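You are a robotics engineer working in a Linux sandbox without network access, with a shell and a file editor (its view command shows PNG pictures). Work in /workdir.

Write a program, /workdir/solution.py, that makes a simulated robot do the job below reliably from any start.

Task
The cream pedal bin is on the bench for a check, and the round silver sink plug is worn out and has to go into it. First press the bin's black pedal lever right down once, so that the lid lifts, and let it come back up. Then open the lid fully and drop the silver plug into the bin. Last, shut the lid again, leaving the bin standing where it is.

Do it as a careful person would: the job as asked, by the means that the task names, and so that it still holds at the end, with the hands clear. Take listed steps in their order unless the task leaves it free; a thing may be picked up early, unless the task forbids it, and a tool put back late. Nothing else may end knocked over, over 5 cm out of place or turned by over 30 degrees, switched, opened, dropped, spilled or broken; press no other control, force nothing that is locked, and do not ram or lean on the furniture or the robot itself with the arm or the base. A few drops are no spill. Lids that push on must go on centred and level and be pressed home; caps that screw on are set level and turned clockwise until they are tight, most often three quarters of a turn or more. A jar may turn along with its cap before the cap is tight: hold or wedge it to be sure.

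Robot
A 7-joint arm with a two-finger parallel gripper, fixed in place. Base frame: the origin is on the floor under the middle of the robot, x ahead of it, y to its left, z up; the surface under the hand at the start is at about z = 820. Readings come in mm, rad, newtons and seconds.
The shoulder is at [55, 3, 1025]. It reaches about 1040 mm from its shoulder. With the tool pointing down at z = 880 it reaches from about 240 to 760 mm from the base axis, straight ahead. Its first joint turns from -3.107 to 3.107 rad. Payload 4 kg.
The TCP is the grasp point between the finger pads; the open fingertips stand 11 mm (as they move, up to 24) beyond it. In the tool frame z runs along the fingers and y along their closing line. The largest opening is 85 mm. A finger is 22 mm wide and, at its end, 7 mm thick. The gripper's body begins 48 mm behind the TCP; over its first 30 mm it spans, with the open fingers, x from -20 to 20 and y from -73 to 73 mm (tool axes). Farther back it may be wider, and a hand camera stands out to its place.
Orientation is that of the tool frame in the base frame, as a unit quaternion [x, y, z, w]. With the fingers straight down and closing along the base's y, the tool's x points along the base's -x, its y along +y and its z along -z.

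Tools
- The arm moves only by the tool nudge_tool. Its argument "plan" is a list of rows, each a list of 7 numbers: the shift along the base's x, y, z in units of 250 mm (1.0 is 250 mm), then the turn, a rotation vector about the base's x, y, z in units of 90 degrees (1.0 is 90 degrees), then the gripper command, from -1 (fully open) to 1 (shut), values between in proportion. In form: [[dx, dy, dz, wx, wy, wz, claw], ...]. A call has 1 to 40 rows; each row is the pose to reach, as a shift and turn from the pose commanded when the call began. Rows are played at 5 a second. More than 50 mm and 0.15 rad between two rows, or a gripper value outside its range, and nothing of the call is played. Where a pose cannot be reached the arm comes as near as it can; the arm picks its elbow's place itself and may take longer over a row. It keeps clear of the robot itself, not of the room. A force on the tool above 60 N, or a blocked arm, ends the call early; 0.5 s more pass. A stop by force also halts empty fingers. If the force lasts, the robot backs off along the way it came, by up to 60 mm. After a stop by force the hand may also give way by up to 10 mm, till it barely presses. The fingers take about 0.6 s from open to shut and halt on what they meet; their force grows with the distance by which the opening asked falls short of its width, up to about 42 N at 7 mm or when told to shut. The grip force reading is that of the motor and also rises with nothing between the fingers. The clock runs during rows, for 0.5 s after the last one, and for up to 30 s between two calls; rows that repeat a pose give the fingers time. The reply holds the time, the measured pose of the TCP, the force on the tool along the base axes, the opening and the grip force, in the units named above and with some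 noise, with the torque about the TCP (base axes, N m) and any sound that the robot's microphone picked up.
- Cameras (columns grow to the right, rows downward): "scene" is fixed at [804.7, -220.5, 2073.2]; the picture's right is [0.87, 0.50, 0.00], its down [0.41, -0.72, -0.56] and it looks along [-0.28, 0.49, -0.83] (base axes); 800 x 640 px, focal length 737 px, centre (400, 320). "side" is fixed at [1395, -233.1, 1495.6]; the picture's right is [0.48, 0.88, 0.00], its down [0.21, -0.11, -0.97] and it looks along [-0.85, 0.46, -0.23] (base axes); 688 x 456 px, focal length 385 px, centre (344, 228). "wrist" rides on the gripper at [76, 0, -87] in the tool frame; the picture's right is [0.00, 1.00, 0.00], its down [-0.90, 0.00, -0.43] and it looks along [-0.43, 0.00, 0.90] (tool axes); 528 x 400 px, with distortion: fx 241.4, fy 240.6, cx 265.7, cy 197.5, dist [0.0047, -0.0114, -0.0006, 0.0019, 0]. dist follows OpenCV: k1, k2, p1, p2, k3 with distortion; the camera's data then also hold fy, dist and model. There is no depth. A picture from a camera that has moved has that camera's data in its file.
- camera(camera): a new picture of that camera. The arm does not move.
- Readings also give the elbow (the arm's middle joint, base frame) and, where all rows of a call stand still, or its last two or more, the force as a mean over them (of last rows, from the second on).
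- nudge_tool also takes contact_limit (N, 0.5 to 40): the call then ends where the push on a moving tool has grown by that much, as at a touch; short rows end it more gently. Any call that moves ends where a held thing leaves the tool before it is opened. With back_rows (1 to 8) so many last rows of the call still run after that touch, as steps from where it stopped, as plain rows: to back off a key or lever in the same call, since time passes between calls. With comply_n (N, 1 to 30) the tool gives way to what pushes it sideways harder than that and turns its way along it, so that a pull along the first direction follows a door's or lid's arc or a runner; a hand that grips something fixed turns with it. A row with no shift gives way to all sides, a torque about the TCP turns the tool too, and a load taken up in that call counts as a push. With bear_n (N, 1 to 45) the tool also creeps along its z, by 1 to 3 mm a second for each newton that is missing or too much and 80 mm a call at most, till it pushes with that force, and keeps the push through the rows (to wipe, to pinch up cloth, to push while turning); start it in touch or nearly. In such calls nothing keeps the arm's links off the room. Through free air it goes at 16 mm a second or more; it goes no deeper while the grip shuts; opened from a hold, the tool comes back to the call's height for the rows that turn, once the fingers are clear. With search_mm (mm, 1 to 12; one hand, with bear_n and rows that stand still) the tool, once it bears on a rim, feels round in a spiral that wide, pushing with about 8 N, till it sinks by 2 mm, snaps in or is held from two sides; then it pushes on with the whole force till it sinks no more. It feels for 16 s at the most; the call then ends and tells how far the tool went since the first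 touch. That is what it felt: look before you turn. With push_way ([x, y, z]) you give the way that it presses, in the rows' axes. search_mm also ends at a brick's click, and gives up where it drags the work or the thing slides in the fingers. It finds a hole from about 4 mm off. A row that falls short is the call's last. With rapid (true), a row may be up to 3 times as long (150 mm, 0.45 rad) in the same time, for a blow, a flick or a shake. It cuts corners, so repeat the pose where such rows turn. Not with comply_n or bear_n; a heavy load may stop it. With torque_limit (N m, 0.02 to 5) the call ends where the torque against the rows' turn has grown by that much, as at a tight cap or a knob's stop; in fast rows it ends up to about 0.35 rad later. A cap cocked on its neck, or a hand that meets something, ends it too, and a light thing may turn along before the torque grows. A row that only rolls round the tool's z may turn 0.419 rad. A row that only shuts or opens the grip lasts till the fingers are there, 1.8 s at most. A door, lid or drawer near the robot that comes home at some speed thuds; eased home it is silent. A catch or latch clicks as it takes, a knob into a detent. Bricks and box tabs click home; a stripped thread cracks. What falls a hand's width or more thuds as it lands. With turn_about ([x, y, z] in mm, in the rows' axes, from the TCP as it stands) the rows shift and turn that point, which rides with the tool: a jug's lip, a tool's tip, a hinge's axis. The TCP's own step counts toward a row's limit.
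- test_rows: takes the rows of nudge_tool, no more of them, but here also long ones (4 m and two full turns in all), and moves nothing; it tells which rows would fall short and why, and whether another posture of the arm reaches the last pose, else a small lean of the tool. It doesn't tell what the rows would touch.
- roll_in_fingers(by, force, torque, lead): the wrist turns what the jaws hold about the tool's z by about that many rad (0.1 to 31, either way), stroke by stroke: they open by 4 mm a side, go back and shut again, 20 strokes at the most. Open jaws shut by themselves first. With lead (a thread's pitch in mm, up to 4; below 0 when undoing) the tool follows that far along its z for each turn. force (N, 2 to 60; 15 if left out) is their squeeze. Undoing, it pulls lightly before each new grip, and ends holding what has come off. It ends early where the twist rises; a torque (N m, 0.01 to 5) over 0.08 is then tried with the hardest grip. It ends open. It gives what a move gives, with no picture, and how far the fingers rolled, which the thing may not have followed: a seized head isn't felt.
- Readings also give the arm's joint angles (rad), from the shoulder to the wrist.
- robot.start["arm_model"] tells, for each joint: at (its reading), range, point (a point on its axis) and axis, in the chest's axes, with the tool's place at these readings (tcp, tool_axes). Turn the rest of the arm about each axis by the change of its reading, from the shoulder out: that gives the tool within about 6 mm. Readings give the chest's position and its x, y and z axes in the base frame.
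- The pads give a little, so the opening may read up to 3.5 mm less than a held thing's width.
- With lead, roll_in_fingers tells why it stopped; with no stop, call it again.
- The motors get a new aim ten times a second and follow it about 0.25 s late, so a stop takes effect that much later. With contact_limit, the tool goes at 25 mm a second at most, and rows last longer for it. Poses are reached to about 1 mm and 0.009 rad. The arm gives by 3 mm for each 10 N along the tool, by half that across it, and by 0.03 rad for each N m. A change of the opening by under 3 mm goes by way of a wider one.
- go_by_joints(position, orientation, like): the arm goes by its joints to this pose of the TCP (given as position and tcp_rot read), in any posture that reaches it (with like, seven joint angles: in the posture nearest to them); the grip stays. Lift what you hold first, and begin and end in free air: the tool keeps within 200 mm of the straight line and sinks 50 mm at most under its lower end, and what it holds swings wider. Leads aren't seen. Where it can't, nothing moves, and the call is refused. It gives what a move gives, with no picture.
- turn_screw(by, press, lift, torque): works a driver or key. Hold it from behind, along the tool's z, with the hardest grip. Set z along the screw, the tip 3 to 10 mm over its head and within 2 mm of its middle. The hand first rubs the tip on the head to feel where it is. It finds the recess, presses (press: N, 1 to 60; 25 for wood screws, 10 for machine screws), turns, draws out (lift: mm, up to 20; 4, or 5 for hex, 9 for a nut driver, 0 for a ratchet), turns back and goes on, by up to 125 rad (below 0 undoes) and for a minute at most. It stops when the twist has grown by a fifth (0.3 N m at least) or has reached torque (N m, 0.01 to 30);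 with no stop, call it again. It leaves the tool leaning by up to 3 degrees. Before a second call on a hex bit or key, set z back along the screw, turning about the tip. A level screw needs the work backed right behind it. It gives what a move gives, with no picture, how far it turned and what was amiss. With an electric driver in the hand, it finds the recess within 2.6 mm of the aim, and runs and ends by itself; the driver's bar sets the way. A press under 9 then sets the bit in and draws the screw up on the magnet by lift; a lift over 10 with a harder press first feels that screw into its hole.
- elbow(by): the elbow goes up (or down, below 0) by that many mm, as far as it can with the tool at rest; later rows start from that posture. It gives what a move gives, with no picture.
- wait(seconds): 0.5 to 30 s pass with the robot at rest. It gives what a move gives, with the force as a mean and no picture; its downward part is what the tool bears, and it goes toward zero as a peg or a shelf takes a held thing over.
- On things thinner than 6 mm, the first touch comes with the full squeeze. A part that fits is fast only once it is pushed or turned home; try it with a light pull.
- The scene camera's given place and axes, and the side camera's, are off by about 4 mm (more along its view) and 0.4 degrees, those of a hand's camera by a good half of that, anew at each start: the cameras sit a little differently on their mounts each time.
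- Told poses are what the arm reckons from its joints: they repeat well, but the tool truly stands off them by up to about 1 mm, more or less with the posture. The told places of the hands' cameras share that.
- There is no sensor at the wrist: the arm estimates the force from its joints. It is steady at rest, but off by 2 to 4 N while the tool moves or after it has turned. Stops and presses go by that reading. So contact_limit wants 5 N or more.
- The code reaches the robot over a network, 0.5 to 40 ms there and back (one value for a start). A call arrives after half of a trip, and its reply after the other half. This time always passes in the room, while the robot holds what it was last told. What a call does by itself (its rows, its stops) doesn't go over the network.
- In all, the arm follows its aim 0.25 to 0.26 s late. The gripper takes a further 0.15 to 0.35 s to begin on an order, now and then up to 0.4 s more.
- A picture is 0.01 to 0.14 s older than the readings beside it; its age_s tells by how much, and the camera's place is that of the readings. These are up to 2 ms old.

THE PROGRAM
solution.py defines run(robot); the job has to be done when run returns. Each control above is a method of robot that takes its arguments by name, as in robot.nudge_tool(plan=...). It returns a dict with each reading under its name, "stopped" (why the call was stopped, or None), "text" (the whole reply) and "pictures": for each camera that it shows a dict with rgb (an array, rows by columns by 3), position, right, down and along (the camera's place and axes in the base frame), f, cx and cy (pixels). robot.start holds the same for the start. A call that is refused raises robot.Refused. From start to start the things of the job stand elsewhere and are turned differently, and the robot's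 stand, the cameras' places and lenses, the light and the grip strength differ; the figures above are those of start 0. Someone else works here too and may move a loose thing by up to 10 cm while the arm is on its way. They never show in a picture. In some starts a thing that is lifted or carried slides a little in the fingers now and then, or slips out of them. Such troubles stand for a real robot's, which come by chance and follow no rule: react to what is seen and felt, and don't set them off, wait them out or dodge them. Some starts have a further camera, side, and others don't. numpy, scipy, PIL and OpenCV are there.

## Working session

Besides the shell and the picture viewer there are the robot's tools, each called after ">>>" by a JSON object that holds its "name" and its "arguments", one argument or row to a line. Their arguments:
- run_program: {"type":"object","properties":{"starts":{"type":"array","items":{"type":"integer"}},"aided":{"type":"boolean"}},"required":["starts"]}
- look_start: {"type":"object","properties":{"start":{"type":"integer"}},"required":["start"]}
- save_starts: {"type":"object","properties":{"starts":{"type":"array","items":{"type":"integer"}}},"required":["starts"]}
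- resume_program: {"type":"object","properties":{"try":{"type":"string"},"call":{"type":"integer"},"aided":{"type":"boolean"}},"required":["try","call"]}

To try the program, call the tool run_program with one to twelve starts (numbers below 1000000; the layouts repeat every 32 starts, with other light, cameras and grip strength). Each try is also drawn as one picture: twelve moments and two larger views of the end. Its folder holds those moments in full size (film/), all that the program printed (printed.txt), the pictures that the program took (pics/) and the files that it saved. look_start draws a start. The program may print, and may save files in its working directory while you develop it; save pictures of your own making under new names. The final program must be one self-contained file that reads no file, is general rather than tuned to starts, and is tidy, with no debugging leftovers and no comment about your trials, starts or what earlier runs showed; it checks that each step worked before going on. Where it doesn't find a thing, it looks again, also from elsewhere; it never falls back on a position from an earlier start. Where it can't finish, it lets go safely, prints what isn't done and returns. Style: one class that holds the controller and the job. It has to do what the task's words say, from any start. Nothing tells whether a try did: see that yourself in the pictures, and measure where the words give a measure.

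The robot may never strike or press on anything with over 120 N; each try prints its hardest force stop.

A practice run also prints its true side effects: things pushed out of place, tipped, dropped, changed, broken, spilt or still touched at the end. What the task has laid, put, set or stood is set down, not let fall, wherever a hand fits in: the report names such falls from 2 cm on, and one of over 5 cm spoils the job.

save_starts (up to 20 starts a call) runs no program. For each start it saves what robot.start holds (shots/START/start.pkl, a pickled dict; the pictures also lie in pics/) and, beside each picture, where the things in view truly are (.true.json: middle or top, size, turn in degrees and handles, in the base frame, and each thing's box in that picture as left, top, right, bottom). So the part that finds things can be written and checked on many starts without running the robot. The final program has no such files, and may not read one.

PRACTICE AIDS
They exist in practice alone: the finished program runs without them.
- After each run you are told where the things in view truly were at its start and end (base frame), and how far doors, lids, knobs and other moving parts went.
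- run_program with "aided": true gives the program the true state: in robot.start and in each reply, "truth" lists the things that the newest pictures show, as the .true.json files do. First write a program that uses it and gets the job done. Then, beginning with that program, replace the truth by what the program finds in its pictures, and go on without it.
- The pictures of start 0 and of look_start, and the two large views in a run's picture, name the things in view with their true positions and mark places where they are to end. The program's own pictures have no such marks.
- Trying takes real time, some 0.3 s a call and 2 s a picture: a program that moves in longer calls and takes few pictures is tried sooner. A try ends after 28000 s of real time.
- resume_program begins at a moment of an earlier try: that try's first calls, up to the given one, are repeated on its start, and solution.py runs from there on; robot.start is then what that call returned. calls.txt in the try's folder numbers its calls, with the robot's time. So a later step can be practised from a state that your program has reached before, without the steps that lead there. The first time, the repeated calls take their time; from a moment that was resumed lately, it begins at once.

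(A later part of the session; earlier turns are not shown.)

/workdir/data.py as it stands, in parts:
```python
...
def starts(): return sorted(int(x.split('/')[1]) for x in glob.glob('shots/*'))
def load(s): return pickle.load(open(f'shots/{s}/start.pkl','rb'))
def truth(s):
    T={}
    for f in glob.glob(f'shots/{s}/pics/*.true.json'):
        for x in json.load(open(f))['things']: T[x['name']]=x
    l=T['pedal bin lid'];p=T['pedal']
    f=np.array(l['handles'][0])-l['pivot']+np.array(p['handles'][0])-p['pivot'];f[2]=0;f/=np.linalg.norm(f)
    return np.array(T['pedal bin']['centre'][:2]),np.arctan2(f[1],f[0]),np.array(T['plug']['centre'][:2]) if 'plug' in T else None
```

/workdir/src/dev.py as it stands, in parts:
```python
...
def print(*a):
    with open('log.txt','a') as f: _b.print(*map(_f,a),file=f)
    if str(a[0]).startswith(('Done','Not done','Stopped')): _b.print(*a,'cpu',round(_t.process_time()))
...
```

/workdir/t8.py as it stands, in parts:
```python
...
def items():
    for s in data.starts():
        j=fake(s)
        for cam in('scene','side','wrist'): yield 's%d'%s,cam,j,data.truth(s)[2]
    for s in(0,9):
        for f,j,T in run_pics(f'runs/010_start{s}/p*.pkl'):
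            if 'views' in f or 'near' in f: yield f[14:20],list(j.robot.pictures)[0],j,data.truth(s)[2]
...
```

```bash
cd /workdir && cat src/d_job.py src/dev.py
```

```text
    # ---------------------------------------------------------------- the pedal

    def pedal_paths(self):
        """Ways to tread with shut fingers: look from afar, hover, push past the stop."""
        tilt, turn, roll = np.radians(choices(
            [24, 32, 40, 50], [0, -25, 25, -50, 50], range(0, 360, 30)))
        centre = np.append(self.bin[:2], 0) + PEDAL_RADIUS * level(self.bin[2])
        corner = np.sin(tilt) * (11 * abs(np.cos(roll)) + 7 * abs(np.sin(roll)))
        heights = corner + [PEDAL_UP + 25, PEDAL_UP + 20, PEDAL_UP + 12, PEDAL_DOWN]
        backs = self.fingertip(SHUT) + np.array([90, 45, 0, 0])
        paths = leaning(centre + heights[..., None] * UP, backs, tilt, self.bin[2] + turn, roll)
        return paths, (1.5 * tilt + 0.4 * abs(turn) + 0.2 * abs(np.sin(roll)))[:, 0]

    def line_up(self, make_paths, lids):
        """Go to the start of a path at the bin and check from there where the bin stands."""
        self.grip(OPEN)
        for _ in range(4):
            planned_for = self.bin
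            index = self.begin(*make_paths(), lids)
            if index is None:
                raise RuntimeError("the arm finds no way to the bin")
            print("choice", index, np.round(self.totals[:2], 2))  #DEV
            if self.check_bin() and self.bin_shift(planned_for) < 25:
                return make_paths()[0][index]
        raise RuntimeError("the bin cannot be made out from near by")

    def bin_shift(self, before):
        return np.linalg.norm(self.bin[:2] - before[:2]) + TAB_RADIUS * np.linalg.norm(
            level(self.bin[2]) - level(before[2]))

    def press_pedal(self):
        """Tread the pedal right down and let it up so slowly that the lid comes home softly."""
        for _ in range(3):
            path = self.line_up(self.pedal_paths, self.lid)
            self.grip(SHUT)
            if not self.move(path[:3], 80):
                self.move(path[0], 80)
                continue
            on_stop = self.tread(path[3])
            seen = self.see_lid(self.fixed_cameras)
            lifted = self.lid > np.radians(40 if on_stop else 62) if seen else on_stop
            travel = PEDAL_UP - PEDAL_DOWN
            if self.aim[2, 3] < path[3, 2, 3] + travel - 12:
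                self.move(shifted(path[3], (travel - 12) * UP), 8, slack=20)
                self.move(shifted(path[3], (travel - 2) * UP), 1, slack=20)
            self.move(path[2::-1])
            self.check_lid(self.fixed_cameras)
            if lifted:
                return
            if on_stop:
                raise RuntimeError("the pedal goes down, but the lid does not lift")
        raise RuntimeError("the pedal does not go down")

    def tread(self, bottom):
        """Push until the force climbs while the hand stays: the pedal is then on its stop."""
        free, height = self.reading["ft_force"][2], np.inf
        for beyond in range(4, 22, 3):
            went = self.move(shifted(bottom, -beyond * UP), 15, slack=30, contact_limit=35)
            before, height = height, self.reading["position"][2]
            if not went or (self.reading["ft_force"][2] - free > 17 and before - height < 1):
                print("tread", height - bottom[2, 3])  #DEV
                return abs(height - bottom[2, 3]) < 6
        return False

    # ---------------------------------------------------------------- the lid

    def hook(self, angle, pitch, yaw, spot, roll):
        """The open hand with one fingertip at a spot given in the lid's frame.

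        The fingers point at the hinge, turned by yaw in the lid's plane and by pitch towards
        its dome; the other finger is on the dome's side. roll (1 or -1) swaps the two.
        """
        pitch, roll = pitch[..., None], roll[..., None]
        z = UP * np.sin(pitch) - level(yaw) * np.cos(pitch)
        y = UP * np.cos(pitch) + level(yaw) * np.sin(pitch)
        tcp = spot + y * OPEN / 2 - z * self.fingertip(OPEN)
        return self.lid_frame(angle) @ pose(tcp, z, roll * np.cross(y, z))

    @staticmethod
    def under_tab(pitch, yaw):
        """The spot at which a fingertip bears the tab and stays clear of the bin's wall."""
        out = 2 * BIN_RADIUS + 8 + 11 * abs(np.sin(yaw)) + 4 * np.sin(np.maximum(pitch, 0))
        overlap = 14 / np.maximum(np.cos(yaw), 0.35)
        return np.stack([out, 0 * out, 1.5 + overlap * np.tan(np.minimum(pitch, 0))], axis=-1)

    def opening_paths(self):
        """Ways to slide a finger under the tab, swing the lid to its stop and draw back."""
        *angles, roll = choices([-35, -20, -5], [0, -25, 25, -45, 45], [40, 60, 80, 100],
                                [0, -30, 30, -60, 60, -85, 85], [1, -1])
        pitch0, yaw0, pitch1, yaw1 = np.radians(angles)
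        share = np.maximum(OPENING, self.lid) / LID_STOP
        pitch, yaw = pitch0 + share * (pitch1 - pitch0), yaw0 + share * (yaw1 - yaw0)
        spot = self.under_tab(pitch, yaw)
        spot[:, :3, 2] += [45, -12, -12]
        paths = self.hook(share * LID_STOP, pitch, yaw, spot, roll)
        for k, back in ((0, 80), (1, 30), (-2, 40), (-1, 90)):
            paths[:, k, :3, 3] -= back * paths[:, k, :3, 2]
        costs = (0.6 * abs(pitch0 + 0.1) + 0.5 * yaw0 ** 2 + 0.15 * abs(yaw1)
                 + 0.2 * abs(pitch1 - 1.2))
        return paths, costs[:, 0]

    def closing_paths(self):
        """Ways to take the lid's edge between the open fingers, tip it and ease it down.

        The finger behind pulls the lid over its balance; the finger in front then bears it,
        slides out to the tab and lets the lid down on the rim.
        """
        *angles, roll = choices([-35, -20, -5], [0, -25, 25, -45, 45], [40, 50, 60],
                                [0, -40, 40, -60, 60, -80, 80, -100, 100], [0, -22, 22], [1, -1])
        pitch0, yaw0, pitch1, where, skew = np.radians(angles)
        degrees = np.degrees(CLOSING)
        tipped, slid, turned = (np.interp(degrees, span, [1, 0])
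                                for span in ([68, 94], [40, 68], [6, 68]))
        pitch = pitch1 + tipped * (np.radians(40) - pitch1) + turned * (pitch0 - np.radians(40))
        yaw = where + skew + turned * (yaw0 - where - skew)
        radius, thickness = np.where(where == 0, TAB_RADIUS, BIN_RADIUS), 8
        edge = [BIN_RADIUS, 0, thickness] + radius[..., None] * level(where)
        depth, span = 28, OPEN - 6
        inwards = span * np.sin(pitch) + depth * np.cos(pitch) - 11 * abs(np.tan(skew))
        height = depth * np.sin(pitch) - span * np.cos(pitch)
        around_edge = edge - inwards[..., None] * level(yaw) + height[..., None] * UP
        around_edge[:, degrees < 68] = around_edge[:, [np.argmin(abs(degrees - 68))]]
        spot = around_edge + slid[:, None] * (self.under_tab(pitch, yaw) - around_edge)
        spot[:, -3:, 2] -= 12
        paths = self.hook(np.minimum(CLOSING, self.lid), pitch, yaw, spot, roll)
        for k, back in ((0, 90), (1, 45), (-2, 40), (-1, 80)):
            paths[:, k, :3, 3] -= back * paths[:, k, :3, 2]
        costs = (0.6 * abs(pitch0 + 0.1) + 0.5 * yaw0 ** 2 + pitch1 + 0.3 * abs(skew)
                 + 0.15 * where ** 2)
        return paths, costs[:, 0]

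    def swing_lid(self, path, gentle_from):
        """Feel into the hold at the start of a path, follow it and draw the hand back."""
        if self.move(path[:2], 80) and self.move(path[2], 40, contact_limit=8):
            legs = (path[3], 40), (path[4:gentle_from], 80), (path[gentle_from:-2], 10)
            for goals, speed in legs:
                if not self.move(goals, speed):
                    break
        self.move(shifted(self.aim, -80 * self.aim[:3, 2]), 100)
        self.check_lid(["wrist", "scene"])

    def open_lid(self):
        for _ in range(3):
            self.swing_lid(self.line_up(self.opening_paths, np.maximum(OPENING, self.lid)), -3)
            if self.lid == LID_STOP:
                return
        raise RuntimeError("the lid does not stay fully open")

    def shut_lid(self):
        for _ in range(3):
            if self.lid > 0:
                self.swing_lid(self.line_up(self.closing_paths, np.minimum(CLOSING, self.lid)), -4)
        if self.lid > 0:
            raise RuntimeError("the lid does not shut")

    @staticmethod
    def fingertip(opening):
        """How far the fingertips stand beyond the TCP."""
        return np.interp(opening, [0, 20, 40, 60, OPEN], [24, 24, 22.5, 19, 11])

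    # ---------------------------------------------------------------- the plug

    def grasp_paths(self, plug):
        """Ways to take an upright plug by its knob, or an overturned one across its disc."""
        disc = plug_frames(plug)[0]
        inward = bearing_of(self.shoulder - disc[:3, 3])
        tilts, approach = [0, 12, 22, 30, 38, 46, 54], np.array([130, 85, 40, 0])
        if disc[2, 2] > 0.5:
            tilt, turn, roll = np.radians(choices(tilts, [0, -30, 30, -60, 60, -90, 90], [0, 180]))
            backs = approach + self.fingertip(20) - (9 - 9 * np.sin(tilt)) / np.cos(tilt)
            knob = disc[:3, 3] + KNOB_HEIGHT * disc[:3, 2]
            paths = leaning(knob, backs, tilt, inward + turn, roll)
        else:
            tilt, turn, roll = np.radians(choices(tilts, range(-180, 180, 10), [0, 180]))
            backs = approach + max(0, BENCH + 28 - disc[2, 3])
            paths = leaning(disc[:3, 3], backs, tilt, inward + turn, roll)
        askew = paths[:, :1, :3, 1] @ disc[:3, 2]
        return paths, (2.5 * tilt + 0.1 * abs(turn) + 40 * askew ** 2)[:, 0]

    def approach_plug(self):
        """Find the plug and bring the hand over it. Gives its state and the index of a grasp."""
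        noted, self.plug, visited = self.plug, None, []
        for plug in itertools.chain([noted], map(self.plug_afar, self.views())):
            if plug is None or any(np.linalg.norm(plug[:2] - spot) < 15 for spot in visited):
                continue
            visited.append(plug[:2])
            for _ in range(4):
                self.grip(OPEN)
                index = self.begin(*self.grasp_paths(plug), self.lid)
                if index is None:
                    break
                print("choice", index, np.round(self.totals[:2], 2))  #DEV
                before, plug = plug, self.plug_near(plug)
                if plug is None:
                    break
                if self.plug_shift(before, plug) < 30:
                    return plug, index
        return None, None

    @staticmethod
    def plug_shift(before, after):
        change = plug_frames(after)[0] - plug_frames(before)[0]
        return np.linalg.norm(change[:, 3]) + PLUG_RADIUS * np.linalg.norm(change[:, 2])

    def take_plug(self, plug, index):
        """Close in until the plug lies where the hand aims, then grip and lift it."""
        path = self.grasp_paths(plug)[0][index]
        near = self.move(path[:3])
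        for _ in range(3):
            before, plug = plug, self.plug_near(plug) if near else None
            if plug is None or self.plug_shift(before, plug) > 30:
                break
            path = self.grasp_paths(plug)[0][index]
            if self.plug_shift(before, plug) > 5:
                near = self.move(path[2], 60)
                continue
            if self.move(path[2:], 60, contact_limit=12):
                self.grip(SHUT)
                if self.holding() and self.move(shifted(self.aim, 70 * UP), 60) and self.holding():
                    return True
                self.grip(OPEN)
            break
        self.move(path[0])
        return False

    def holding(self):
        return self.opening == SHUT and self.reading["width"] > 3

    def carry_paths(self):
        """Ways from here to a spot beside the bin's mouth, over its middle and down into it."""
        tilt, turn, way, radius = choices(
            np.radians([10, 20, 30, 40, 50]), np.radians([0, -30, 30, -60, 60, -90, 90, 180]),
            np.radians(range(-120, 121, 30)), [230, 330])
        centre = np.append(self.bin[:2], HINGE_Z)
        inward = bearing_of(self.shoulder - centre)
        beside = radius[..., None] * level(bearing_of(self.aim[:3, 3] - centre) + way)
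        spots = centre + beside * [[1], [0], [0]] + [[70], [70], [-10]] * UP
        paths = [np.concatenate([self.blend(self.aim, a, 10), self.blend(a, b, 5), [c]])
                 for a, b, c in leaning(spots, 25, tilt, inward, turn)]
        return np.array(paths), (tilt + 0.6 * abs(way) + 0.2 * abs(turn) + radius / 300)[:, 0]

    def carry_plug(self):
        """Take the plug to the bin and let it go in the mouth, or else set it down again."""
        lifted = self.aim
        paths, costs = self.carry_paths()
        ranked = self.rank(paths, costs, self.lid, self.joints(), fingers=True)
        path = next((paths[i] for i, _ in ranked[:30] if self.in_reach(paths[i])), None)
        print("carry", len(ranked), ranked and ranked[0][0], np.round(self.totals[:2], 2))  #DEV
        if path is None:
            index = self.begin(paths[:, -2:], costs, self.lid, fingers=True)
            path = np.array([lifted, lifted]) if index is None else paths[index, -2:]
        if self.holding() and self.move(path[:-1], 120):
            self.move(path[-1], 80)
        if self.over_mouth(50):
            self.grip(min(OPEN, self.reading["width"] + 25))
            self.move(path[-2] if self.aim[2, 3] < path[-2, 2, 3] else self.aim)
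        elif self.holding():
            come = np.argmin(np.linalg.norm((path - self.aim)[:, :3, 3], axis=1))
            self.move([*path[:come][::-1], lifted])
            self.set_down()

    def over_mouth(self, within):
        return np.linalg.norm(self.aim[:2, 3] - self.bin[:2]) < within

    def set_down(self):
        """Lower what the hand holds until it touches, let go and rise."""
        self.move(shifted(self.aim, (BENCH + 20 - self.aim[2, 3]) * UP), 40, contact_limit=8)
        self.grip(OPEN)
        self.move(shifted(self.aim, 80 * UP))

    def plug_in_bin(self):
        """Look into the bin from where the hand is, then from right over its mouth."""
        if self.plug_shows_in_bin():
            return True
        tilt, turn = np.radians(choices([15, 25, 33, 40, 47], [0, -25, 25, -50, 50]))
        spot = np.append(self.bin[:2], HINGE_Z + 70)
        paths = leaning(spot, 25, tilt, bearing_of(self.shoulder - spot) + turn, 0)
        self.begin(paths, 2 * abs(tilt[:, 0] - 0.4), self.lid, fingers=True)
        return self.plug_shows_in_bin()

    def drop_plug(self):
        for _ in range(8):
            plug, index = self.approach_plug()
            if plug is not None and self.take_plug(plug, index):
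                self.carry_plug()
            if (plug is None or self.over_mouth(BIN_RADIUS + 50)) and self.plug_in_bin():
                return
            if plug is None:
                raise RuntimeError("the plug is not seen within reach, nor in the bin")
        raise RuntimeError("the plug cannot be brought to the bin")

    # ---------------------------------------------------------------- the whole job

    def attempt(self, step):
        """Do a step; if it fails, say why."""
        try:
            step()
            return True
        except (RuntimeError, self.robot.Refused) as trouble:
            print(f"Stopped: {trouble}.")
            return False

    def withdraw(self):
        if self.holding():
            self.set_down()
        self.grip(OPEN)
        if self.bin is not None:
            self.stand_back()

    def run(self):
        steps = [("press the pedal", self.press_pedal), ("open the lid", self.open_lid),
                 ("drop the plug into the bin", self.drop_plug), ("shut the lid", self.shut_lid)]
        if self.attempt(self.find_bin):
            while steps and self.attempt(steps[0][1]):
                steps.pop(0)
        self.attempt(self.withdraw)
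        if len(steps) > 1 and self.lid > 0 and self.attempt(self.shut_lid):
            steps.pop()
            self.attempt(self.withdraw)
        print("Not done: " + ", ".join(name for name, _ in steps) + "." if steps else "Done.")


def run(robot):
    PedalBinJob(robot).run()
import pickle as _pk, builtins as _b, time as _t
np.set_printoptions(suppress=True,precision=2,linewidth=200)
def _f(x):
    if isinstance(x,dict) and 'evidence' in x: return 'ev %.0f len %.0f share %.2f %s'%(x['evidence'],x['length'],x['share'],np.round(x['state']*[1,1,1,57.296,57.296],1).tolist())
    return x
def print(*a):
    with open('log.txt','a') as f: _b.print(*map(_f,a),file=f)
    if str(a[0]).startswith(('Done','Not done','Stopped')): _b.print(*a,'cpu',round(_t.process_time()))
_note=PedalBinJob.note
def note(self,r):
    _note(self,r);T={x['name']:x for x in r.get('truth') or []};self.T.update(T)
    print('  ',r['time'],r['position'],'F',r.get('mean force',r['ft_force']),'w',r['width'],'q',np.round(r['joint angles'],2).tolist(),('STOP '+r['stopped'][:120]) if r['stopped'] else '',r.get('heard',''),[(v.get('now',v['centre'])) for k,v in T.items() if k in('pedal bin lid','pedal bin','plug')] or '', [l for l in r['text'].split('\n') if 'short' in l] or '')
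PedalBinJob.note=note;PedalBinJob.T={}
class _Spy:
    def __init__(s,robot): s._r=robot;s.n=0
    def __getattr__(s,k): return getattr(s._r,k)
    def camera(s,camera):
        r=s._r.camera(camera=camera);s.n+=1;j=s.job
        import sys;tag=sys._getframe(2).f_code.co_name
        _pk.dump(dict(r,reading={k:v for k,v in j.reading.items() if k!='pictures'},T=dict(j.T),bin=j.bin,lid=j.lid,mount=j.mount_error),open(f'p{s.n:02d}_{camera}_{tag}.pkl','wb'));print('pic',s.n,camera,tag);return r
def run(robot):
    _pk.dump(dict(robot.start),open('start.pkl','wb'))
    spy=_Spy(robot);spy.job=PedalBinJob(spy);spy.job.run()
```

```bash
cd /workdir && cat fake.py off.py data.py ed.py lg.sh sm.sh; ls runs shots
```

```text
"""offline: feed saved pictures to the job"""
import types,data,glob,pickle,re,numpy as np,cv2,time,sys
exec(''.join(open(f'src/{n}.py').read() for n in('a_head','b_arm','c_see','d_job')))
np.set_printoptions(suppress=True,precision=1,linewidth=200)
def fake(s,pictures=None,reading=None,side=True):
    st=data.load(s)
    if not side: st['pictures'].pop('side')
    r=types.SimpleNamespace(start=st);j=PedalBinJob(r);j.reading=reading or st
    r.pictures=pictures or st['pictures']
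    r.camera=lambda camera:{'pictures':r.pictures};r.wait=lambda seconds:j.reading
    return j
def true_state(T):
    l=T['pedal bin lid'];p=T['pedal']
    f=np.array(l['handles'][0])-l['pivot'] if l['now']<5 else 0
    f=f+np.array(p['handles'][0])-p['pivot']
    return np.array([*T['pedal bin']['centre'][:2],0,np.arctan2(f[1],f[0]),np.radians(l['now'])])
def run_pics(pattern):
    for f in sorted(glob.glob(pattern)):
        r=pickle.load(open(f,'rb'));T=dict(r['T']);T.update({x['name']:x for x in r.get('truth') or []})
        s=int(re.search(r'start(\d+)',f).group(1))
        yield f,fake(s if s<20 else 0,r['pictures'],r['reading']),T
def err(a,b):
    d=a-b;d[3:]=np.degrees((d[3:]+np.pi)%(2*np.pi)-np.pi);return d
def show(m): return 'ev %4.0f len %4.0f share %.2f'%(m['evidence'],m['length'],m['share'])
def draw(j,view,model,state,k=1,im=None):
    if im is None: im=cv2.resize(np.uint8(np.clip(view['rgb'][...,::-1]*125,0,255)),None,fx=k,fy=k,interpolation=cv2.INTER_CUBIC)
    fr=model[0](state)
    for frame,tone,mid,ang,l in j.outline(view,model,state):
        for u,v,d,a in zip(*j.project(view,mid,fr[frame]),ang):
            c=(np.array([u,v])+.5)*k-.5;t=np.array([-np.sin(a),np.cos(a)])*2
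            if d>30 and abs(c).max()<1e4: cv2.line(im,tuple(np.int32((c-t)*16)),tuple(np.int32((c+t)*16)),(255,0,0) if tone=='cream' else(0,0,255),1,cv2.LINE_AA,4)
    return im
import sys,time,types,numpy as np
from data import *
import solution as S
np.set_printoptions(suppress=True,precision=2,linewidth=200)
for s in starts():
    j=S.PedalBinJob(types.SimpleNamespace(start=load(s)));c,a,p=truth(s);j.bin=np.r_[c,a];t=time.time();o=[]
    for f,l in((j.pedal_paths,0),(j.opening_paths,S.OPENING),(lambda:j.grasp_paths(p),S.LID_STOP),(j.closing_paths,S.CLOSING)):
        P,C=f();r=j.rank(P,C,l)
        o.append('%4d n%4d c%.2f t%.2f room %.2f gap %.0f'%(r[0][0],len(j.totals),C[r[0][0]],j.totals[0],j.joint_room(r[0][1]).min(),j.clearance(r[0][1],l,False).min()) if r else 'NONE')
    print(s,' | '.join(o),'%.1fs'%(time.time()-t))
import pickle,json,glob,numpy as np
def starts(): return sorted(int(x.split('/')[1]) for x in glob.glob('shots/*'))
def load(s): return pickle.load(open(f'shots/{s}/start.pkl','rb'))
def truth(s):
    T={}
    for f in glob.glob(f'shots/{s}/pics/*.true.json'):
        for x in json.load(open(f))['things']: T[x['name']]=x
    l=T['pedal bin lid'];p=T['pedal']
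    f=np.array(l['handles'][0])-l['pivot']+np.array(p['handles'][0])-p['pivot'];f[2]=0;f/=np.linalg.norm(f)
    return np.array(T['pedal bin']['centre'][:2]),np.arctan2(f[1],f[0]),np.array(T['plug']['centre'][:2]) if 'plug' in T else None
import re
def sub(path,old,new,n=1):
    s=open(path).read();assert s.count(old)>=1,old;assert n==0 or s.count(old)==n,(s.count(old),old);open(path,'w').write(s.replace(old,new))
def method(path,name,text):
    s=open(path).read();m=re.search(r'(    @staticmethod\n)?    def %s\('%name,s);assert m,name
    e=re.search(r'\n(    (def |@|# ---)|\ndef |\Z)',s[m.end():]);j=m.end()+e.start()+1
    open(path,'w').write(s[:m.start()]+(text.strip('\n')+'\n\n' if text else '')+s[j:])
#!/bin/sh
sed 's/q \[[^]]*\]//' $1/log.txt | cut -c1-200 | grep -v "^   .* w [0-9.]* *$" | grep -v "^pic"
#!/bin/sh
for d in "$@"; do echo "== $d pics $(grep -c ^pic $d/log.txt) choices $(grep -c ^choice $d/log.txt)"; sh lg.sh $d | grep -E "STOP|thud|short|NOT|^carry|^inside|^tread|Stopped|Not done" | cut -c1-170; done
runs:
002_start6
003_start6
004_start6
005_start19
006_start6
007_start0
007_start11
007_start2
007_start4
008_start2
009_start0
009_start1
009_start13
009_start17
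009_start2
009_start3
009_start5
009_start7
009_start9
010_start0
010_start11
010_start9
011_start9
012_start32
012_start38
012_start40
012_start42
012_start43
012_start44

shots:
0
1
10
11
12
13
14
15
16
17
18
19
2
3
4
5
6
7
8
9
```

```bash
cd /workdir && ls runs/012_start43 runs/012_start43/film; sh lg.sh runs/012_start43; cat runs/012_start43/calls.txt | head -120
```

```text
runs/012_start43:
calls.txt
film
film.png
log.txt
p01_scene_views.pkl
p02_wrist_check_bin.pkl
p03_scene_see_lid.pkl
p04_side_see_lid.pkl
p05_scene_see_lid.pkl
p06_side_see_lid.pkl
p07_wrist_check_bin.pkl
p08_wrist_see_lid.pkl
p09_scene_see_lid.pkl
p10_wrist_plug_near.pkl
p11_wrist_plug_near.pkl
p12_wrist_plug_shows_in_bin.pkl
p13_wrist_plug_shows_in_bin.pkl
p14_scene_views.pkl
p15_wrist_plug_near.pkl
p16_wrist_plug_near.pkl
p17_wrist_plug_shows_in_bin.pkl
p18_wrist_check_bin.pkl
p19_wrist_see_lid.pkl
p20_scene_see_lid.pkl
pics
printed.txt
solution.py
start.pkl

runs/012_start43/film:
00_0s.png
01_18s.png
02_33s.png
03_51s.png
04_66s.png
05_85s.png
06_97s.png
07_119s.png
08_139s.png
09_166s.png
10_199s.png
11_227s.png
find_bin ev 1046 len 2240 share 0.67 [546.8, 416.9, 5.2, -71.8, 0.0]
match_plug ev 74 len 263 share 0.48 [484.5, 713.5, 0.0, 0.0, 0.0] True
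match_plug ev 87 len 195 share 0.65 [496.5, 708.5, 0.0, 5.1, 173.9] True
match_plug ev 82 len 194 share 0.62 [501.0, 707.0, 0.0, 159.4, 111.2] True
match_plug ev 68 len 200 share 0.54 [502.0, 707.0, 0.0, 164.2, 117.8] True
route [132.2  39.5  39.5   4.9]
choice 66 [1.21 1.23]
check_bin ev 352 len 647 share 0.74 [540.0, 422.6, 1.0, -72.2, 0.0]
   29.1 [589.5, 268.1, 861.2] F [-2.3, 1.22, 7.53] w 0.0   click  
tread 0.117733785680457
see_lid scene 353 ev 792 len 2142 share 0.57 [540.4, 417.2, -12.6, -72.2, 69.3]
see_lid side 492 ev 1207 len 2345 share 0.71 [542.5, 417.9, -2.5, -72.2, 68.6]
see_lid scene 461 ev 1097 len 2257 share 0.69 [546.5, 416.9, 3.5, -71.8, 0.7]
see_lid side 440 ev 1173 len 2159 share 0.74 [539.5, 418.1, 0.0, -72.9, -0.3]
route [39.9 39.9 64.7  3.4]
choice 651 [0.81 0.83]
check_bin ev 515 len 929 share 0.75 [537.5, 421.1, 0.0, -69.4, 0.0]
see_lid wrist 140 ev 272 len 458 share 0.79 [541.4, 421.6, -1.0, -71.8, 94.0]
see_lid scene 354 ev 1102 len 2432 share 0.65 [546.5, 416.8, 3.4, -72.0, 94.3]
route [34.9 29.9 29.9  6.8]
choice 44 [1.71 1.73]
match_plug ev 112 len 275 share 0.61 [480.7, 715.8, 0.0, 0.0, 0.0] True
match_plug ev 113 len 275 share 0.61 [481.0, 715.5, 0.0, 0.0, 0.0] True
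match_plug ev 65 len 203 share 0.52 [475.0, 715.0, 0.0, 20.8, 143.1] True
match_plug ev 75 len 202 share 0.57 [476.7, 709.8, 0.0, 35.8, 141.0] True
match_plug ev 71 len 203 share 0.55 [478.7, 711.3, 0.0, 65.9, 144.1] True
match_plug ev 123 len 275 share 0.65 [481.5, 716.0, 0.0, 0.0, 0.0] True
match_plug ev 123 len 275 share 0.64 [481.6, 716.2, 0.0, 0.0, 0.0] True
carry 0 [] [1.71 1.73]
route [-13.  -13.   71.3   6.2]
   112.8 [392.3, 717.2, 1467.7] F [-0.9, 0.4, -2.4] w 0.0  STOP the held thing left the tool; the commanded pose is now the measured one thud  
route [88.  70.1 71.3  3.5]
inside 2348 [array([0.2 , 0.41, 0.44, 0.83]), np.int64(848)]
route [71.  71.  72.4  0.2]
inside 2348 [array([0.2 , 0.42, 0.46, 0.99]), np.int64(880)]
match_plug ev 84 len 262 share 0.52 [481.3, 775.6, 0.0, 0.0, 0.0] True
match_plug ev 87 len 195 share 0.64 [494.3, 769.6, 0.0, -3.4, 174.9] True
match_plug ev 59 len 203 share 0.49 [500.3, 767.1, 0.0, 164.2, 119.8] True
route [71.9 20.1 20.1  5.7]
choice 58 [2.24 2.24]
match_plug ev 119 len 273 share 0.64 [479.3, 778.1, 0.0, 0.0, 0.0] True
match_plug ev 119 len 273 share 0.63 [479.1, 778.2, 0.0, 0.0, 0.0] True
match_plug ev 66 len 201 share 0.53 [473.8, 771.6, 0.0, 61.7, 135.5] True
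match_plug ev 63 len 202 share 0.51 [469.6, 771.2, 0.0, 66.7, 137.5] True
match_plug ev 66 len 199 share 0.53 [472.8, 770.1, 0.0, 52.6, 131.4] True
match_plug ev 131 len 275 share 0.67 [479.8, 778.1, 0.0, 0.0, 0.0] True
match_plug ev 129 len 275 share 0.67 [480.0, 778.2, 0.0, 0.0, 0.0] True
match_plug ev 56 len 198 share 0.48 [473.8, 773.6, 0.0, 60.0, 139.5] True
match_plug ev 50 len 199 share 0.45 [471.5, 777.2, 0.0, 39.2, 140.0] True
carry 0 [] [2.24 2.24]
route [-11.2 -11.2  71.3   6.7]
   166.1 [530.1, 412.3, 1180.6] F [-0.55, 0.41, 0.01] w 45.2   thud  
inside 2348 [array([0.19, 0.44, 1.21, 2.4 ]), np.int64(4000)]
route [71.5 19.2 19.2  1.6]
choice 1789 [1.7  1.71]
check_bin ev 537 len 908 share 0.79 [539.9, 420.6, -1.5, -72.0, 94.0]
see_lid wrist 246 ev 465 len 1111 share 0.62 [540.4, 418.5, 0.5, -71.5, 0.1]
see_lid scene 476 ev 1079 len 2247 share 0.68 [546.4, 416.6, 2.6, -71.8, 0.8]
route [25.2 25.2 52.9  6.9]
route [171.4  52.9  52.9   3.8]
route [176.2  52.9  52.9   3.8]
NOT FOLLOWED [[-1.07  0.59 -2.51  1.98 -1.97 -0.96  2.12]
 [-1.07  0.59 -2.51  1.98 -1.97 -0.96  2.12]]
route [22.5 22.5 52.9  5.8]
Done.
1 0.1 s camera
2 9.1 s go_by_joints
3 14.0 s go_by_joints
4 17.9 s go_by_joints
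5 18.0 s test_rows
6 19.0 s wait
7 19.0 s camera
8 22.3 s nudge_tool
9 25.0 s nudge_tool
10 29.1 s nudge_tool
11 30.2 s nudge_tool
12 31.4 s nudge_tool
13 32.5 s nudge_tool
14 32.5 s camera
15 33.6 s camera
16 39.5 s nudge_tool
17 45.2 s nudge_tool
18 51.0 s nudge_tool
19 52.9 s nudge_tool
20 52.9 s camera
21 54.1 s camera
22 57.2 s nudge_tool
23 60.3 s go_by_joints
24 62.8 s go_by_joints
25 65.0 s go_by_joints
26 65.0 s test_rows
27 66.0 s wait
28 66.0 s camera
29 68.8 s nudge_tool
30 70.9 s nudge_tool
31 72.2 s nudge_tool
32 79.5 s nudge_tool
33 83.5 s nudge_tool
34 85.4 s nudge_tool
35 86.4 s wait
36 86.4 s camera
37 86.8 s camera
38 89.8 s go_by_joints
39 91.8 s go_by_joints
40 93.9 s go_by_joints
41 95.5 s go_by_joints
42 97.3 s go_by_joints
43 97.3 s test_rows
44 98.3 s wait
45 98.4 s camera
46 101.0 s nudge_tool
47 102.0 s wait
48 102.0 s camera
49 105.3 s nudge_tool
50 107.6 s nudge_tool
51 109.7 s nudge_tool
52 112.8 s go_by_joints
53 114.8 s go_by_joints
54 117.5 s go_by_joints
55 119.1 s go_by_joints
56 119.2 s test_rows
57 121.8 s nudge_tool
58 123.0 s nudge_tool
59 125.3 s nudge_tool
60 126.3 s wait
61 126.3 s camera
62 127.6 s go_by_joints
63 128.5 s go_by_joints
64 129.3 s go_by_joints
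65 129.3 s test_rows
66 130.4 s wait
67 130.4 s camera
68 130.4 s camera
69 134.2 s go_by_joints
70 136.5 s go_by_joints
71 138.6 s go_by_joints
72 138.6 s test_rows
73 139.7 s wait
74 139.7 s camera
75 142.2 s nudge_tool
76 143.2 s wait
77 143.2 s camera
78 146.5 s nudge_tool
79 149.0 s nudge_tool
80 151.1 s nudge_tool
81 154.2 s go_by_joints
82 156.2 s go_by_joints
83 158.5 s go_by_joints
84 161.1 s go_by_joints
85 161.1 s test_rows
86 162.2 s nudge_tool
87 164.2 s nudge_tool
88 166.1 s nudge_tool
89 167.6 s nudge_tool
90 169.7 s nudge_tool
91 170.8 s wait
92 170.8 s camera
93 173.2 s go_by_joints
94 174.6 s go_by_joints
95 175.8 s go_by_joints
96 175.8 s test_rows
97 176.8 s wait
98 176.9 s camera
99 179.3 s nudge_tool
100 182.1 s nudge_tool
101 183.6 s nudge_tool
102 190.1 s nudge_tool
103 195.4 s nudge_tool
104 197.2 s nudge_tool
105 198.2 s wait
106 198.2 s camera
107 198.6 s camera
108 204.8 s go_by_joints
109 206.5 s go_by_joints
110 208.0 s go_by_joints
111 211.0 s go_by_joints
112 215.9 s go_by_joints
113 219.2 s go_by_joints
114 223.2 s go_by_joints
115 227.1 s go_by_joints
116 227.1 s test_rows
```

View /workdir/shots/11/pics/000_scene.png

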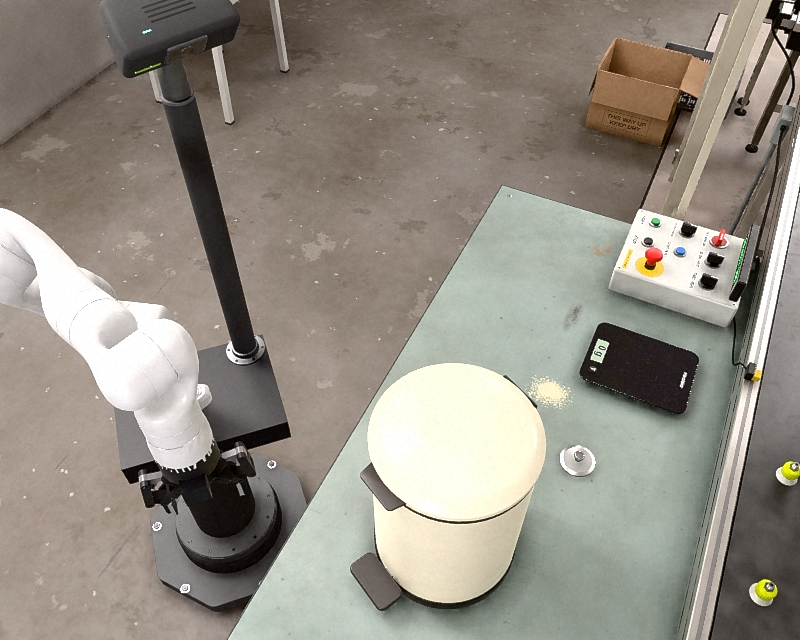

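```bash
cd /workdir && grep -n "carry" -B3 -A12 runs/012_start43/log.txt | cut -c1-220; python - <<'E'
import pickle,numpy as np
s=pickle.load(open('runs/012_start43/start.pkl','rb'))
print({k:v for k,v in s.items() if k not in('pictures','text')})
from data import *
for s in starts():
    c,a,p=truth(s);st=load(s)
    print(s,c,round(np.degrees(a)),p,np.round(np.linalg.norm(p-c)),round((np.degrees(np.arctan2(*(p-c)[::-1])-a)+180)%360-180),st['chest position'],st['arm_model']['point'][1])
E
```

```text
73-   105.3 [473.1, 711.0, 858.4] F [-1.41, -1.6, -0.86] w 85.3 q [1.16, 1.16, 0.04, 0.61, 0.33, 0.96, -0.78]    
74-   107.6 [473.0, 711.1, 858.8] F [-1.36, -1.13, -0.73] w 20.7 q [1.17, 1.16, 0.04, 0.61, 0.33, 0.96, -0.78]    
75-   109.7 [472.9, 711.2, 928.2] F [-1.12, -1.29, -1.41] w 20.4 q [1.16, 1.13, 0.02, 0.47, 0.31, 1.13, -0.71]    
76:carry 0 [] [1.71 1.73]
77-route [-13.  -13.   71.3   6.2]
78-   112.8 [392.3, 717.2, 1467.7] F [-0.9, 0.4, -2.4] w 0.0 q [1.31, 0.57, -0.01, 0.51, 0.68, 0.81, -0.48] STOP the held thing left the tool; the commanded pose is now the measured one thud  
79-route [88.  70.1 71.3  3.5]
80-   114.8 [404.7, 651.7, 1599.9] F [-2.2, -2.3, -0.1] w 0.0 q [1.11, 0.53, -0.22, 0.24, 0.4, 0.86, -0.35]    
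81-   117.5 [569.4, 439.4, 1530.4] F [-0.3, -0.3, -0.6] w 0.0 q [0.71, 0.39, -0.09, 0.39, 0.15, 1.14, 0.06]    
82-   119.1 [529.8, 413.5, 1260.9] F [-1.4, 0.1, -0.2] w 0.0 q [0.71, 0.44, -0.02, 0.73, 0.02, 1.44, -0.01]    
83-   121.8 [530.0, 412.5, 1260.3] F [-1.05, 0.09, -0.25] w 24.8 q [0.71, 0.45, -0.03, 0.71, 0.02, 1.46, -0.01]    
84-   123.0 [530.0, 412.6, 1260.4] F [-0.97, 0.33, -0.49] w 24.8 q [0.71, 0.45, -0.03, 0.71, 0.02, 1.46, -0.01]    
85-   125.3 [530.0, 412.6, 1260.4] F [-0.65, 0.36, -0.14] w 85.3 q [0.71, 0.45, -0.03, 0.71, 0.02, 1.46, -0.01]    
86-   126.3 [530.0, 412.6, 1260.4] F [-0.51, 0.46, 0.05] w 85.3 q [0.71, 0.45, -0.03, 0.71, 0.02, 1.46, -0.01]    
87-pic 12 wrist plug_shows_in_bin
88-inside 2348 [array([0.2 , 0.41, 0.44, 0.83]), np.int64(848)]
--
119-   146.5 [469.4, 771.1, 857.1] F [0.51, 0.78, 0.86] w 85.3 q [1.22, 1.29, 0.0, 0.42, 0.48, 0.95, -0.85]    
120-   149.0 [469.3, 771.1, 857.5] F [0.65, 1.05, 0.31] w 20.7 q [1.22, 1.29, 0.0, 0.42, 0.48, 0.95, -0.85]    
121-   151.1 [469.4, 771.4, 927.8] F [-0.36, -0.17, -1.2] w 20.7 q [1.21, 1.27, -0.02, 0.22, 0.45, 1.13, -0.75]    
122:carry 0 [] [2.24 2.24]
123-route [-11.2 -11.2  71.3   6.7]
124-   154.2 [418.9, 701.7, 1555.5] F [-0.2, -1.8, -1.1] w 20.7 q [1.38, 0.69, 0.28, 0.24, 0.71, 0.81, -0.83]    
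125-   156.2 [523.0, 441.3, 1614.8] F [-0.6, 0.2, -1.7] w 20.7 q [1.36, 0.62, 0.59, 0.34, 1.09, 1.17, -1.12]    
126-   158.5 [611.7, 406.4, 1386.7] F [-0.1, 0.2, -0.3] w 20.7 q [1.04, 0.53, 0.28, 0.54, 0.55, 1.31, -0.56]    
127-   161.1 [529.8, 412.0, 1260.4] F [0.3, 0.6, -1.1] w 20.7 q [0.7, 0.45, -0.05, 0.72, 0.03, 1.46, -0.01]    
128-   162.2 [530.2, 412.1, 1260.4] F [-0.22, 0.93, -1.38] w 20.7 q [0.7, 0.45, -0.05, 0.72, 0.03, 1.46, -0.01]    
129-   164.2 [530.1, 412.3, 1180.5] F [-0.62, 0.7, -0.04] w 20.7 q [0.7, 0.39, -0.02, 1.08, 0.01, 1.16, -0.0]    
130-   166.1 [530.1, 412.3, 1180.6] F [-0.55, 0.41, 0.01] w 45.2 q [0.7, 0.39, -0.02, 1.08, 0.01, 1.16, -0.0]  thud  
131-   167.6 [529.3, 412.6, 1260.6] F [-0.78, 0.81, -0.84] w 45.2 q [0.71, 0.45, -0.02, 0.72, 0.01, 1.45, -0.0]    
132-   169.7 [529.3, 412.6, 1260.6] F [-0.78, 0.78, -0.48] w 85.3 q [0.71, 0.45, -0.02, 0.72, 0.01, 1.45, -0.0]    
133-   170.8 [529.3, 412.6, 1260.6] F [-0.77, 0.87, -0.21] w 85.3 q [0.71, 0.45, -0.02, 0.72, 0.01, 1.45, -0.0]    
134-pic 17 wrist plug_shows_in_bin
{'stopped': None, 'time': 0.0, 'position': [492.5, 67.8, 1129.1], 'tcp_rot': [-0.001, 1.0, 0.0, 0.001], 'ft_force': [0.0, 0.0, 0.0], 'moment': [0.0, 0.0, 0.0], 'width': 85.3, 'finger_force': 0.1, 'joint angles': [-0.471, 0.482, -1.1, 1.213, 0.429, 1.684, 2.618], 'elbow': [225.1, -93.8, 1399.9], 'chest position': [-0.2, 0.1, 1024.8], 'chest axes': [[1.0, 0.0, 0.0], [0.0, 1.0, 0.0], [0.0, 0.0, 1.0]], 'arm_model': {'at': [-0.47176, 0.48223, -1.10026, 1.21213, 0.42935, 1.68389, 2.61817], 'range': [[-3.05433, 3.05433], [-2.19911, 2.19911], [-3.05433, 3.05433], [0.03491, 2.53073], [-3.05433, 3.05433], [-2.04204, 2.04204], [-3.05433, 3.05433]], 'point': [[60.0, 0.0, -128.4], [57.6, -4.8, 0.0], [141.6, -54.8, 186.4], [225.3, -94.3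, 375.4], [401.3, 14.5, 401.8], [492.2, 67.5, 413.9], [492.3, 67.7, 246.4]], 'axis': [[0.0, 0.0, 1.0], [0.4544, 0.8908, 0.0], [-0.4132, 0.2108, -0.8859], [-0.4974, 0.7627, 0.4134], [-0.8593, -0.4986, -0.1141], [-0.5018, 0.865, -0.0003], [-0.0013, -0.0004, 1.0]], 'slides': [False, False, False, False, False, False, False], 'tcp': [492.5, 67.7, 104.4], 'tool_axes': [[-1.0, -0.0022, -0.0013], [-0.0022, 1.0, 0.0004], [0.0013, 0.0004, -1.0]]}}
0 [681. 222.] -97 [502. 639.] 454.0 -150 [-0.0, 0.1, 1024.8] [55.3, 2.6, 0.0]
1 [ 203. -739.] 171 [ 645. -637.] 454.0 -158 [-0.0, -0.1, 1024.8] [59.7, -5.4, 0.0]
2 [646.  97.] 161 [526. 352.] 282.0 -46 [0.0, -0.1, 1024.7] [60.2, -5.4, 0.0]
3 [ 802. -180.] 101 [455. 154.] 482.0 35 [0.1, 0.2, 1024.8] [55.3, 2.6, 0.0]
4 [792.  55.] -174 [451. 250.] 393.0 -36 [0.0, -0.0, 1025.0] [55.5, -3.0, 0.0]
5 [749. 152.] 137 [307. 365.] 491.0 18 [-0.0, -0.1, 1024.7] [60.0, -5.4, 0.0]
6 [764. -69.] 158 [376. 269.] 515.0 -19 [0.1, 0.0, 1024.8] [65.3, -1.0, 0.0]
7 [610. 331.] -103 [441. 534.] 264.0 -127 [0.0, 0.0, 1024.8] [55.1, 2.2, 0.0]
8 [ 683. -169.] 102 [666. 222.] 391.0 -10 [0.0, 0.1, 1024.9] [55.3, 2.5, 0.0]
9 [728. 180.] -112 [393. 136.] 338.0 -60 [-0.1, 0.2, 1024.6] [58.1, -5.0, 0.0]
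10 [744.   9.] -134 [417. 380.] 495.0 -94 [0.1, -0.1, 1024.8] [55.0, 2.0, 0.0]
11 [542. 420.] -72 [482. 717.] 303.0 173 [0.1, -0.0, 1024.9] [57.6, -4.8, 0.0]
12 [ 653. -316.] 102 [788. 119.] 455.0 -29 [0.0, 0.0, 1024.8] [58.1, -5.0, 0.0]
13 [480. 583.] -165 [137. 509.] 351.0 -2 [0.1, -0.1, 1024.8] [65.1, 1.6, 0.0]
14 [ 308. -592.] 69 [ 334. -194.] 399.0 17 [0.0, -0.1, 1024.9] [55.1, -2.2, 0.0]
15 [ 794. -153.] -126 [667. 221.] 395.0 -125 [0.0, -0.1, 1024.7] [60.1, -5.4, 0.0]
16 [777. 132.] 142 [474. 315.] 354.0 7 [-0.1, 0.1, 1024.9] [60.3, -5.4, 0.0]
17 [704. -87.] 108 [298. 105.] 449.0 47 [-0.2, 0.1, 1024.8] [65.3, -0.6, 0.0]
18 [638. 125.] 147 [443. 480.] 405.0 -28 [-0.1, 0.2, 1024.9] [65.3, 0.7, 0.0]
19 [ 733. -331.] 138 [810. 240.] 576.0 -56 [-0.1, 0.0, 1024.8] [58.2, -5.1, 0.0]
```

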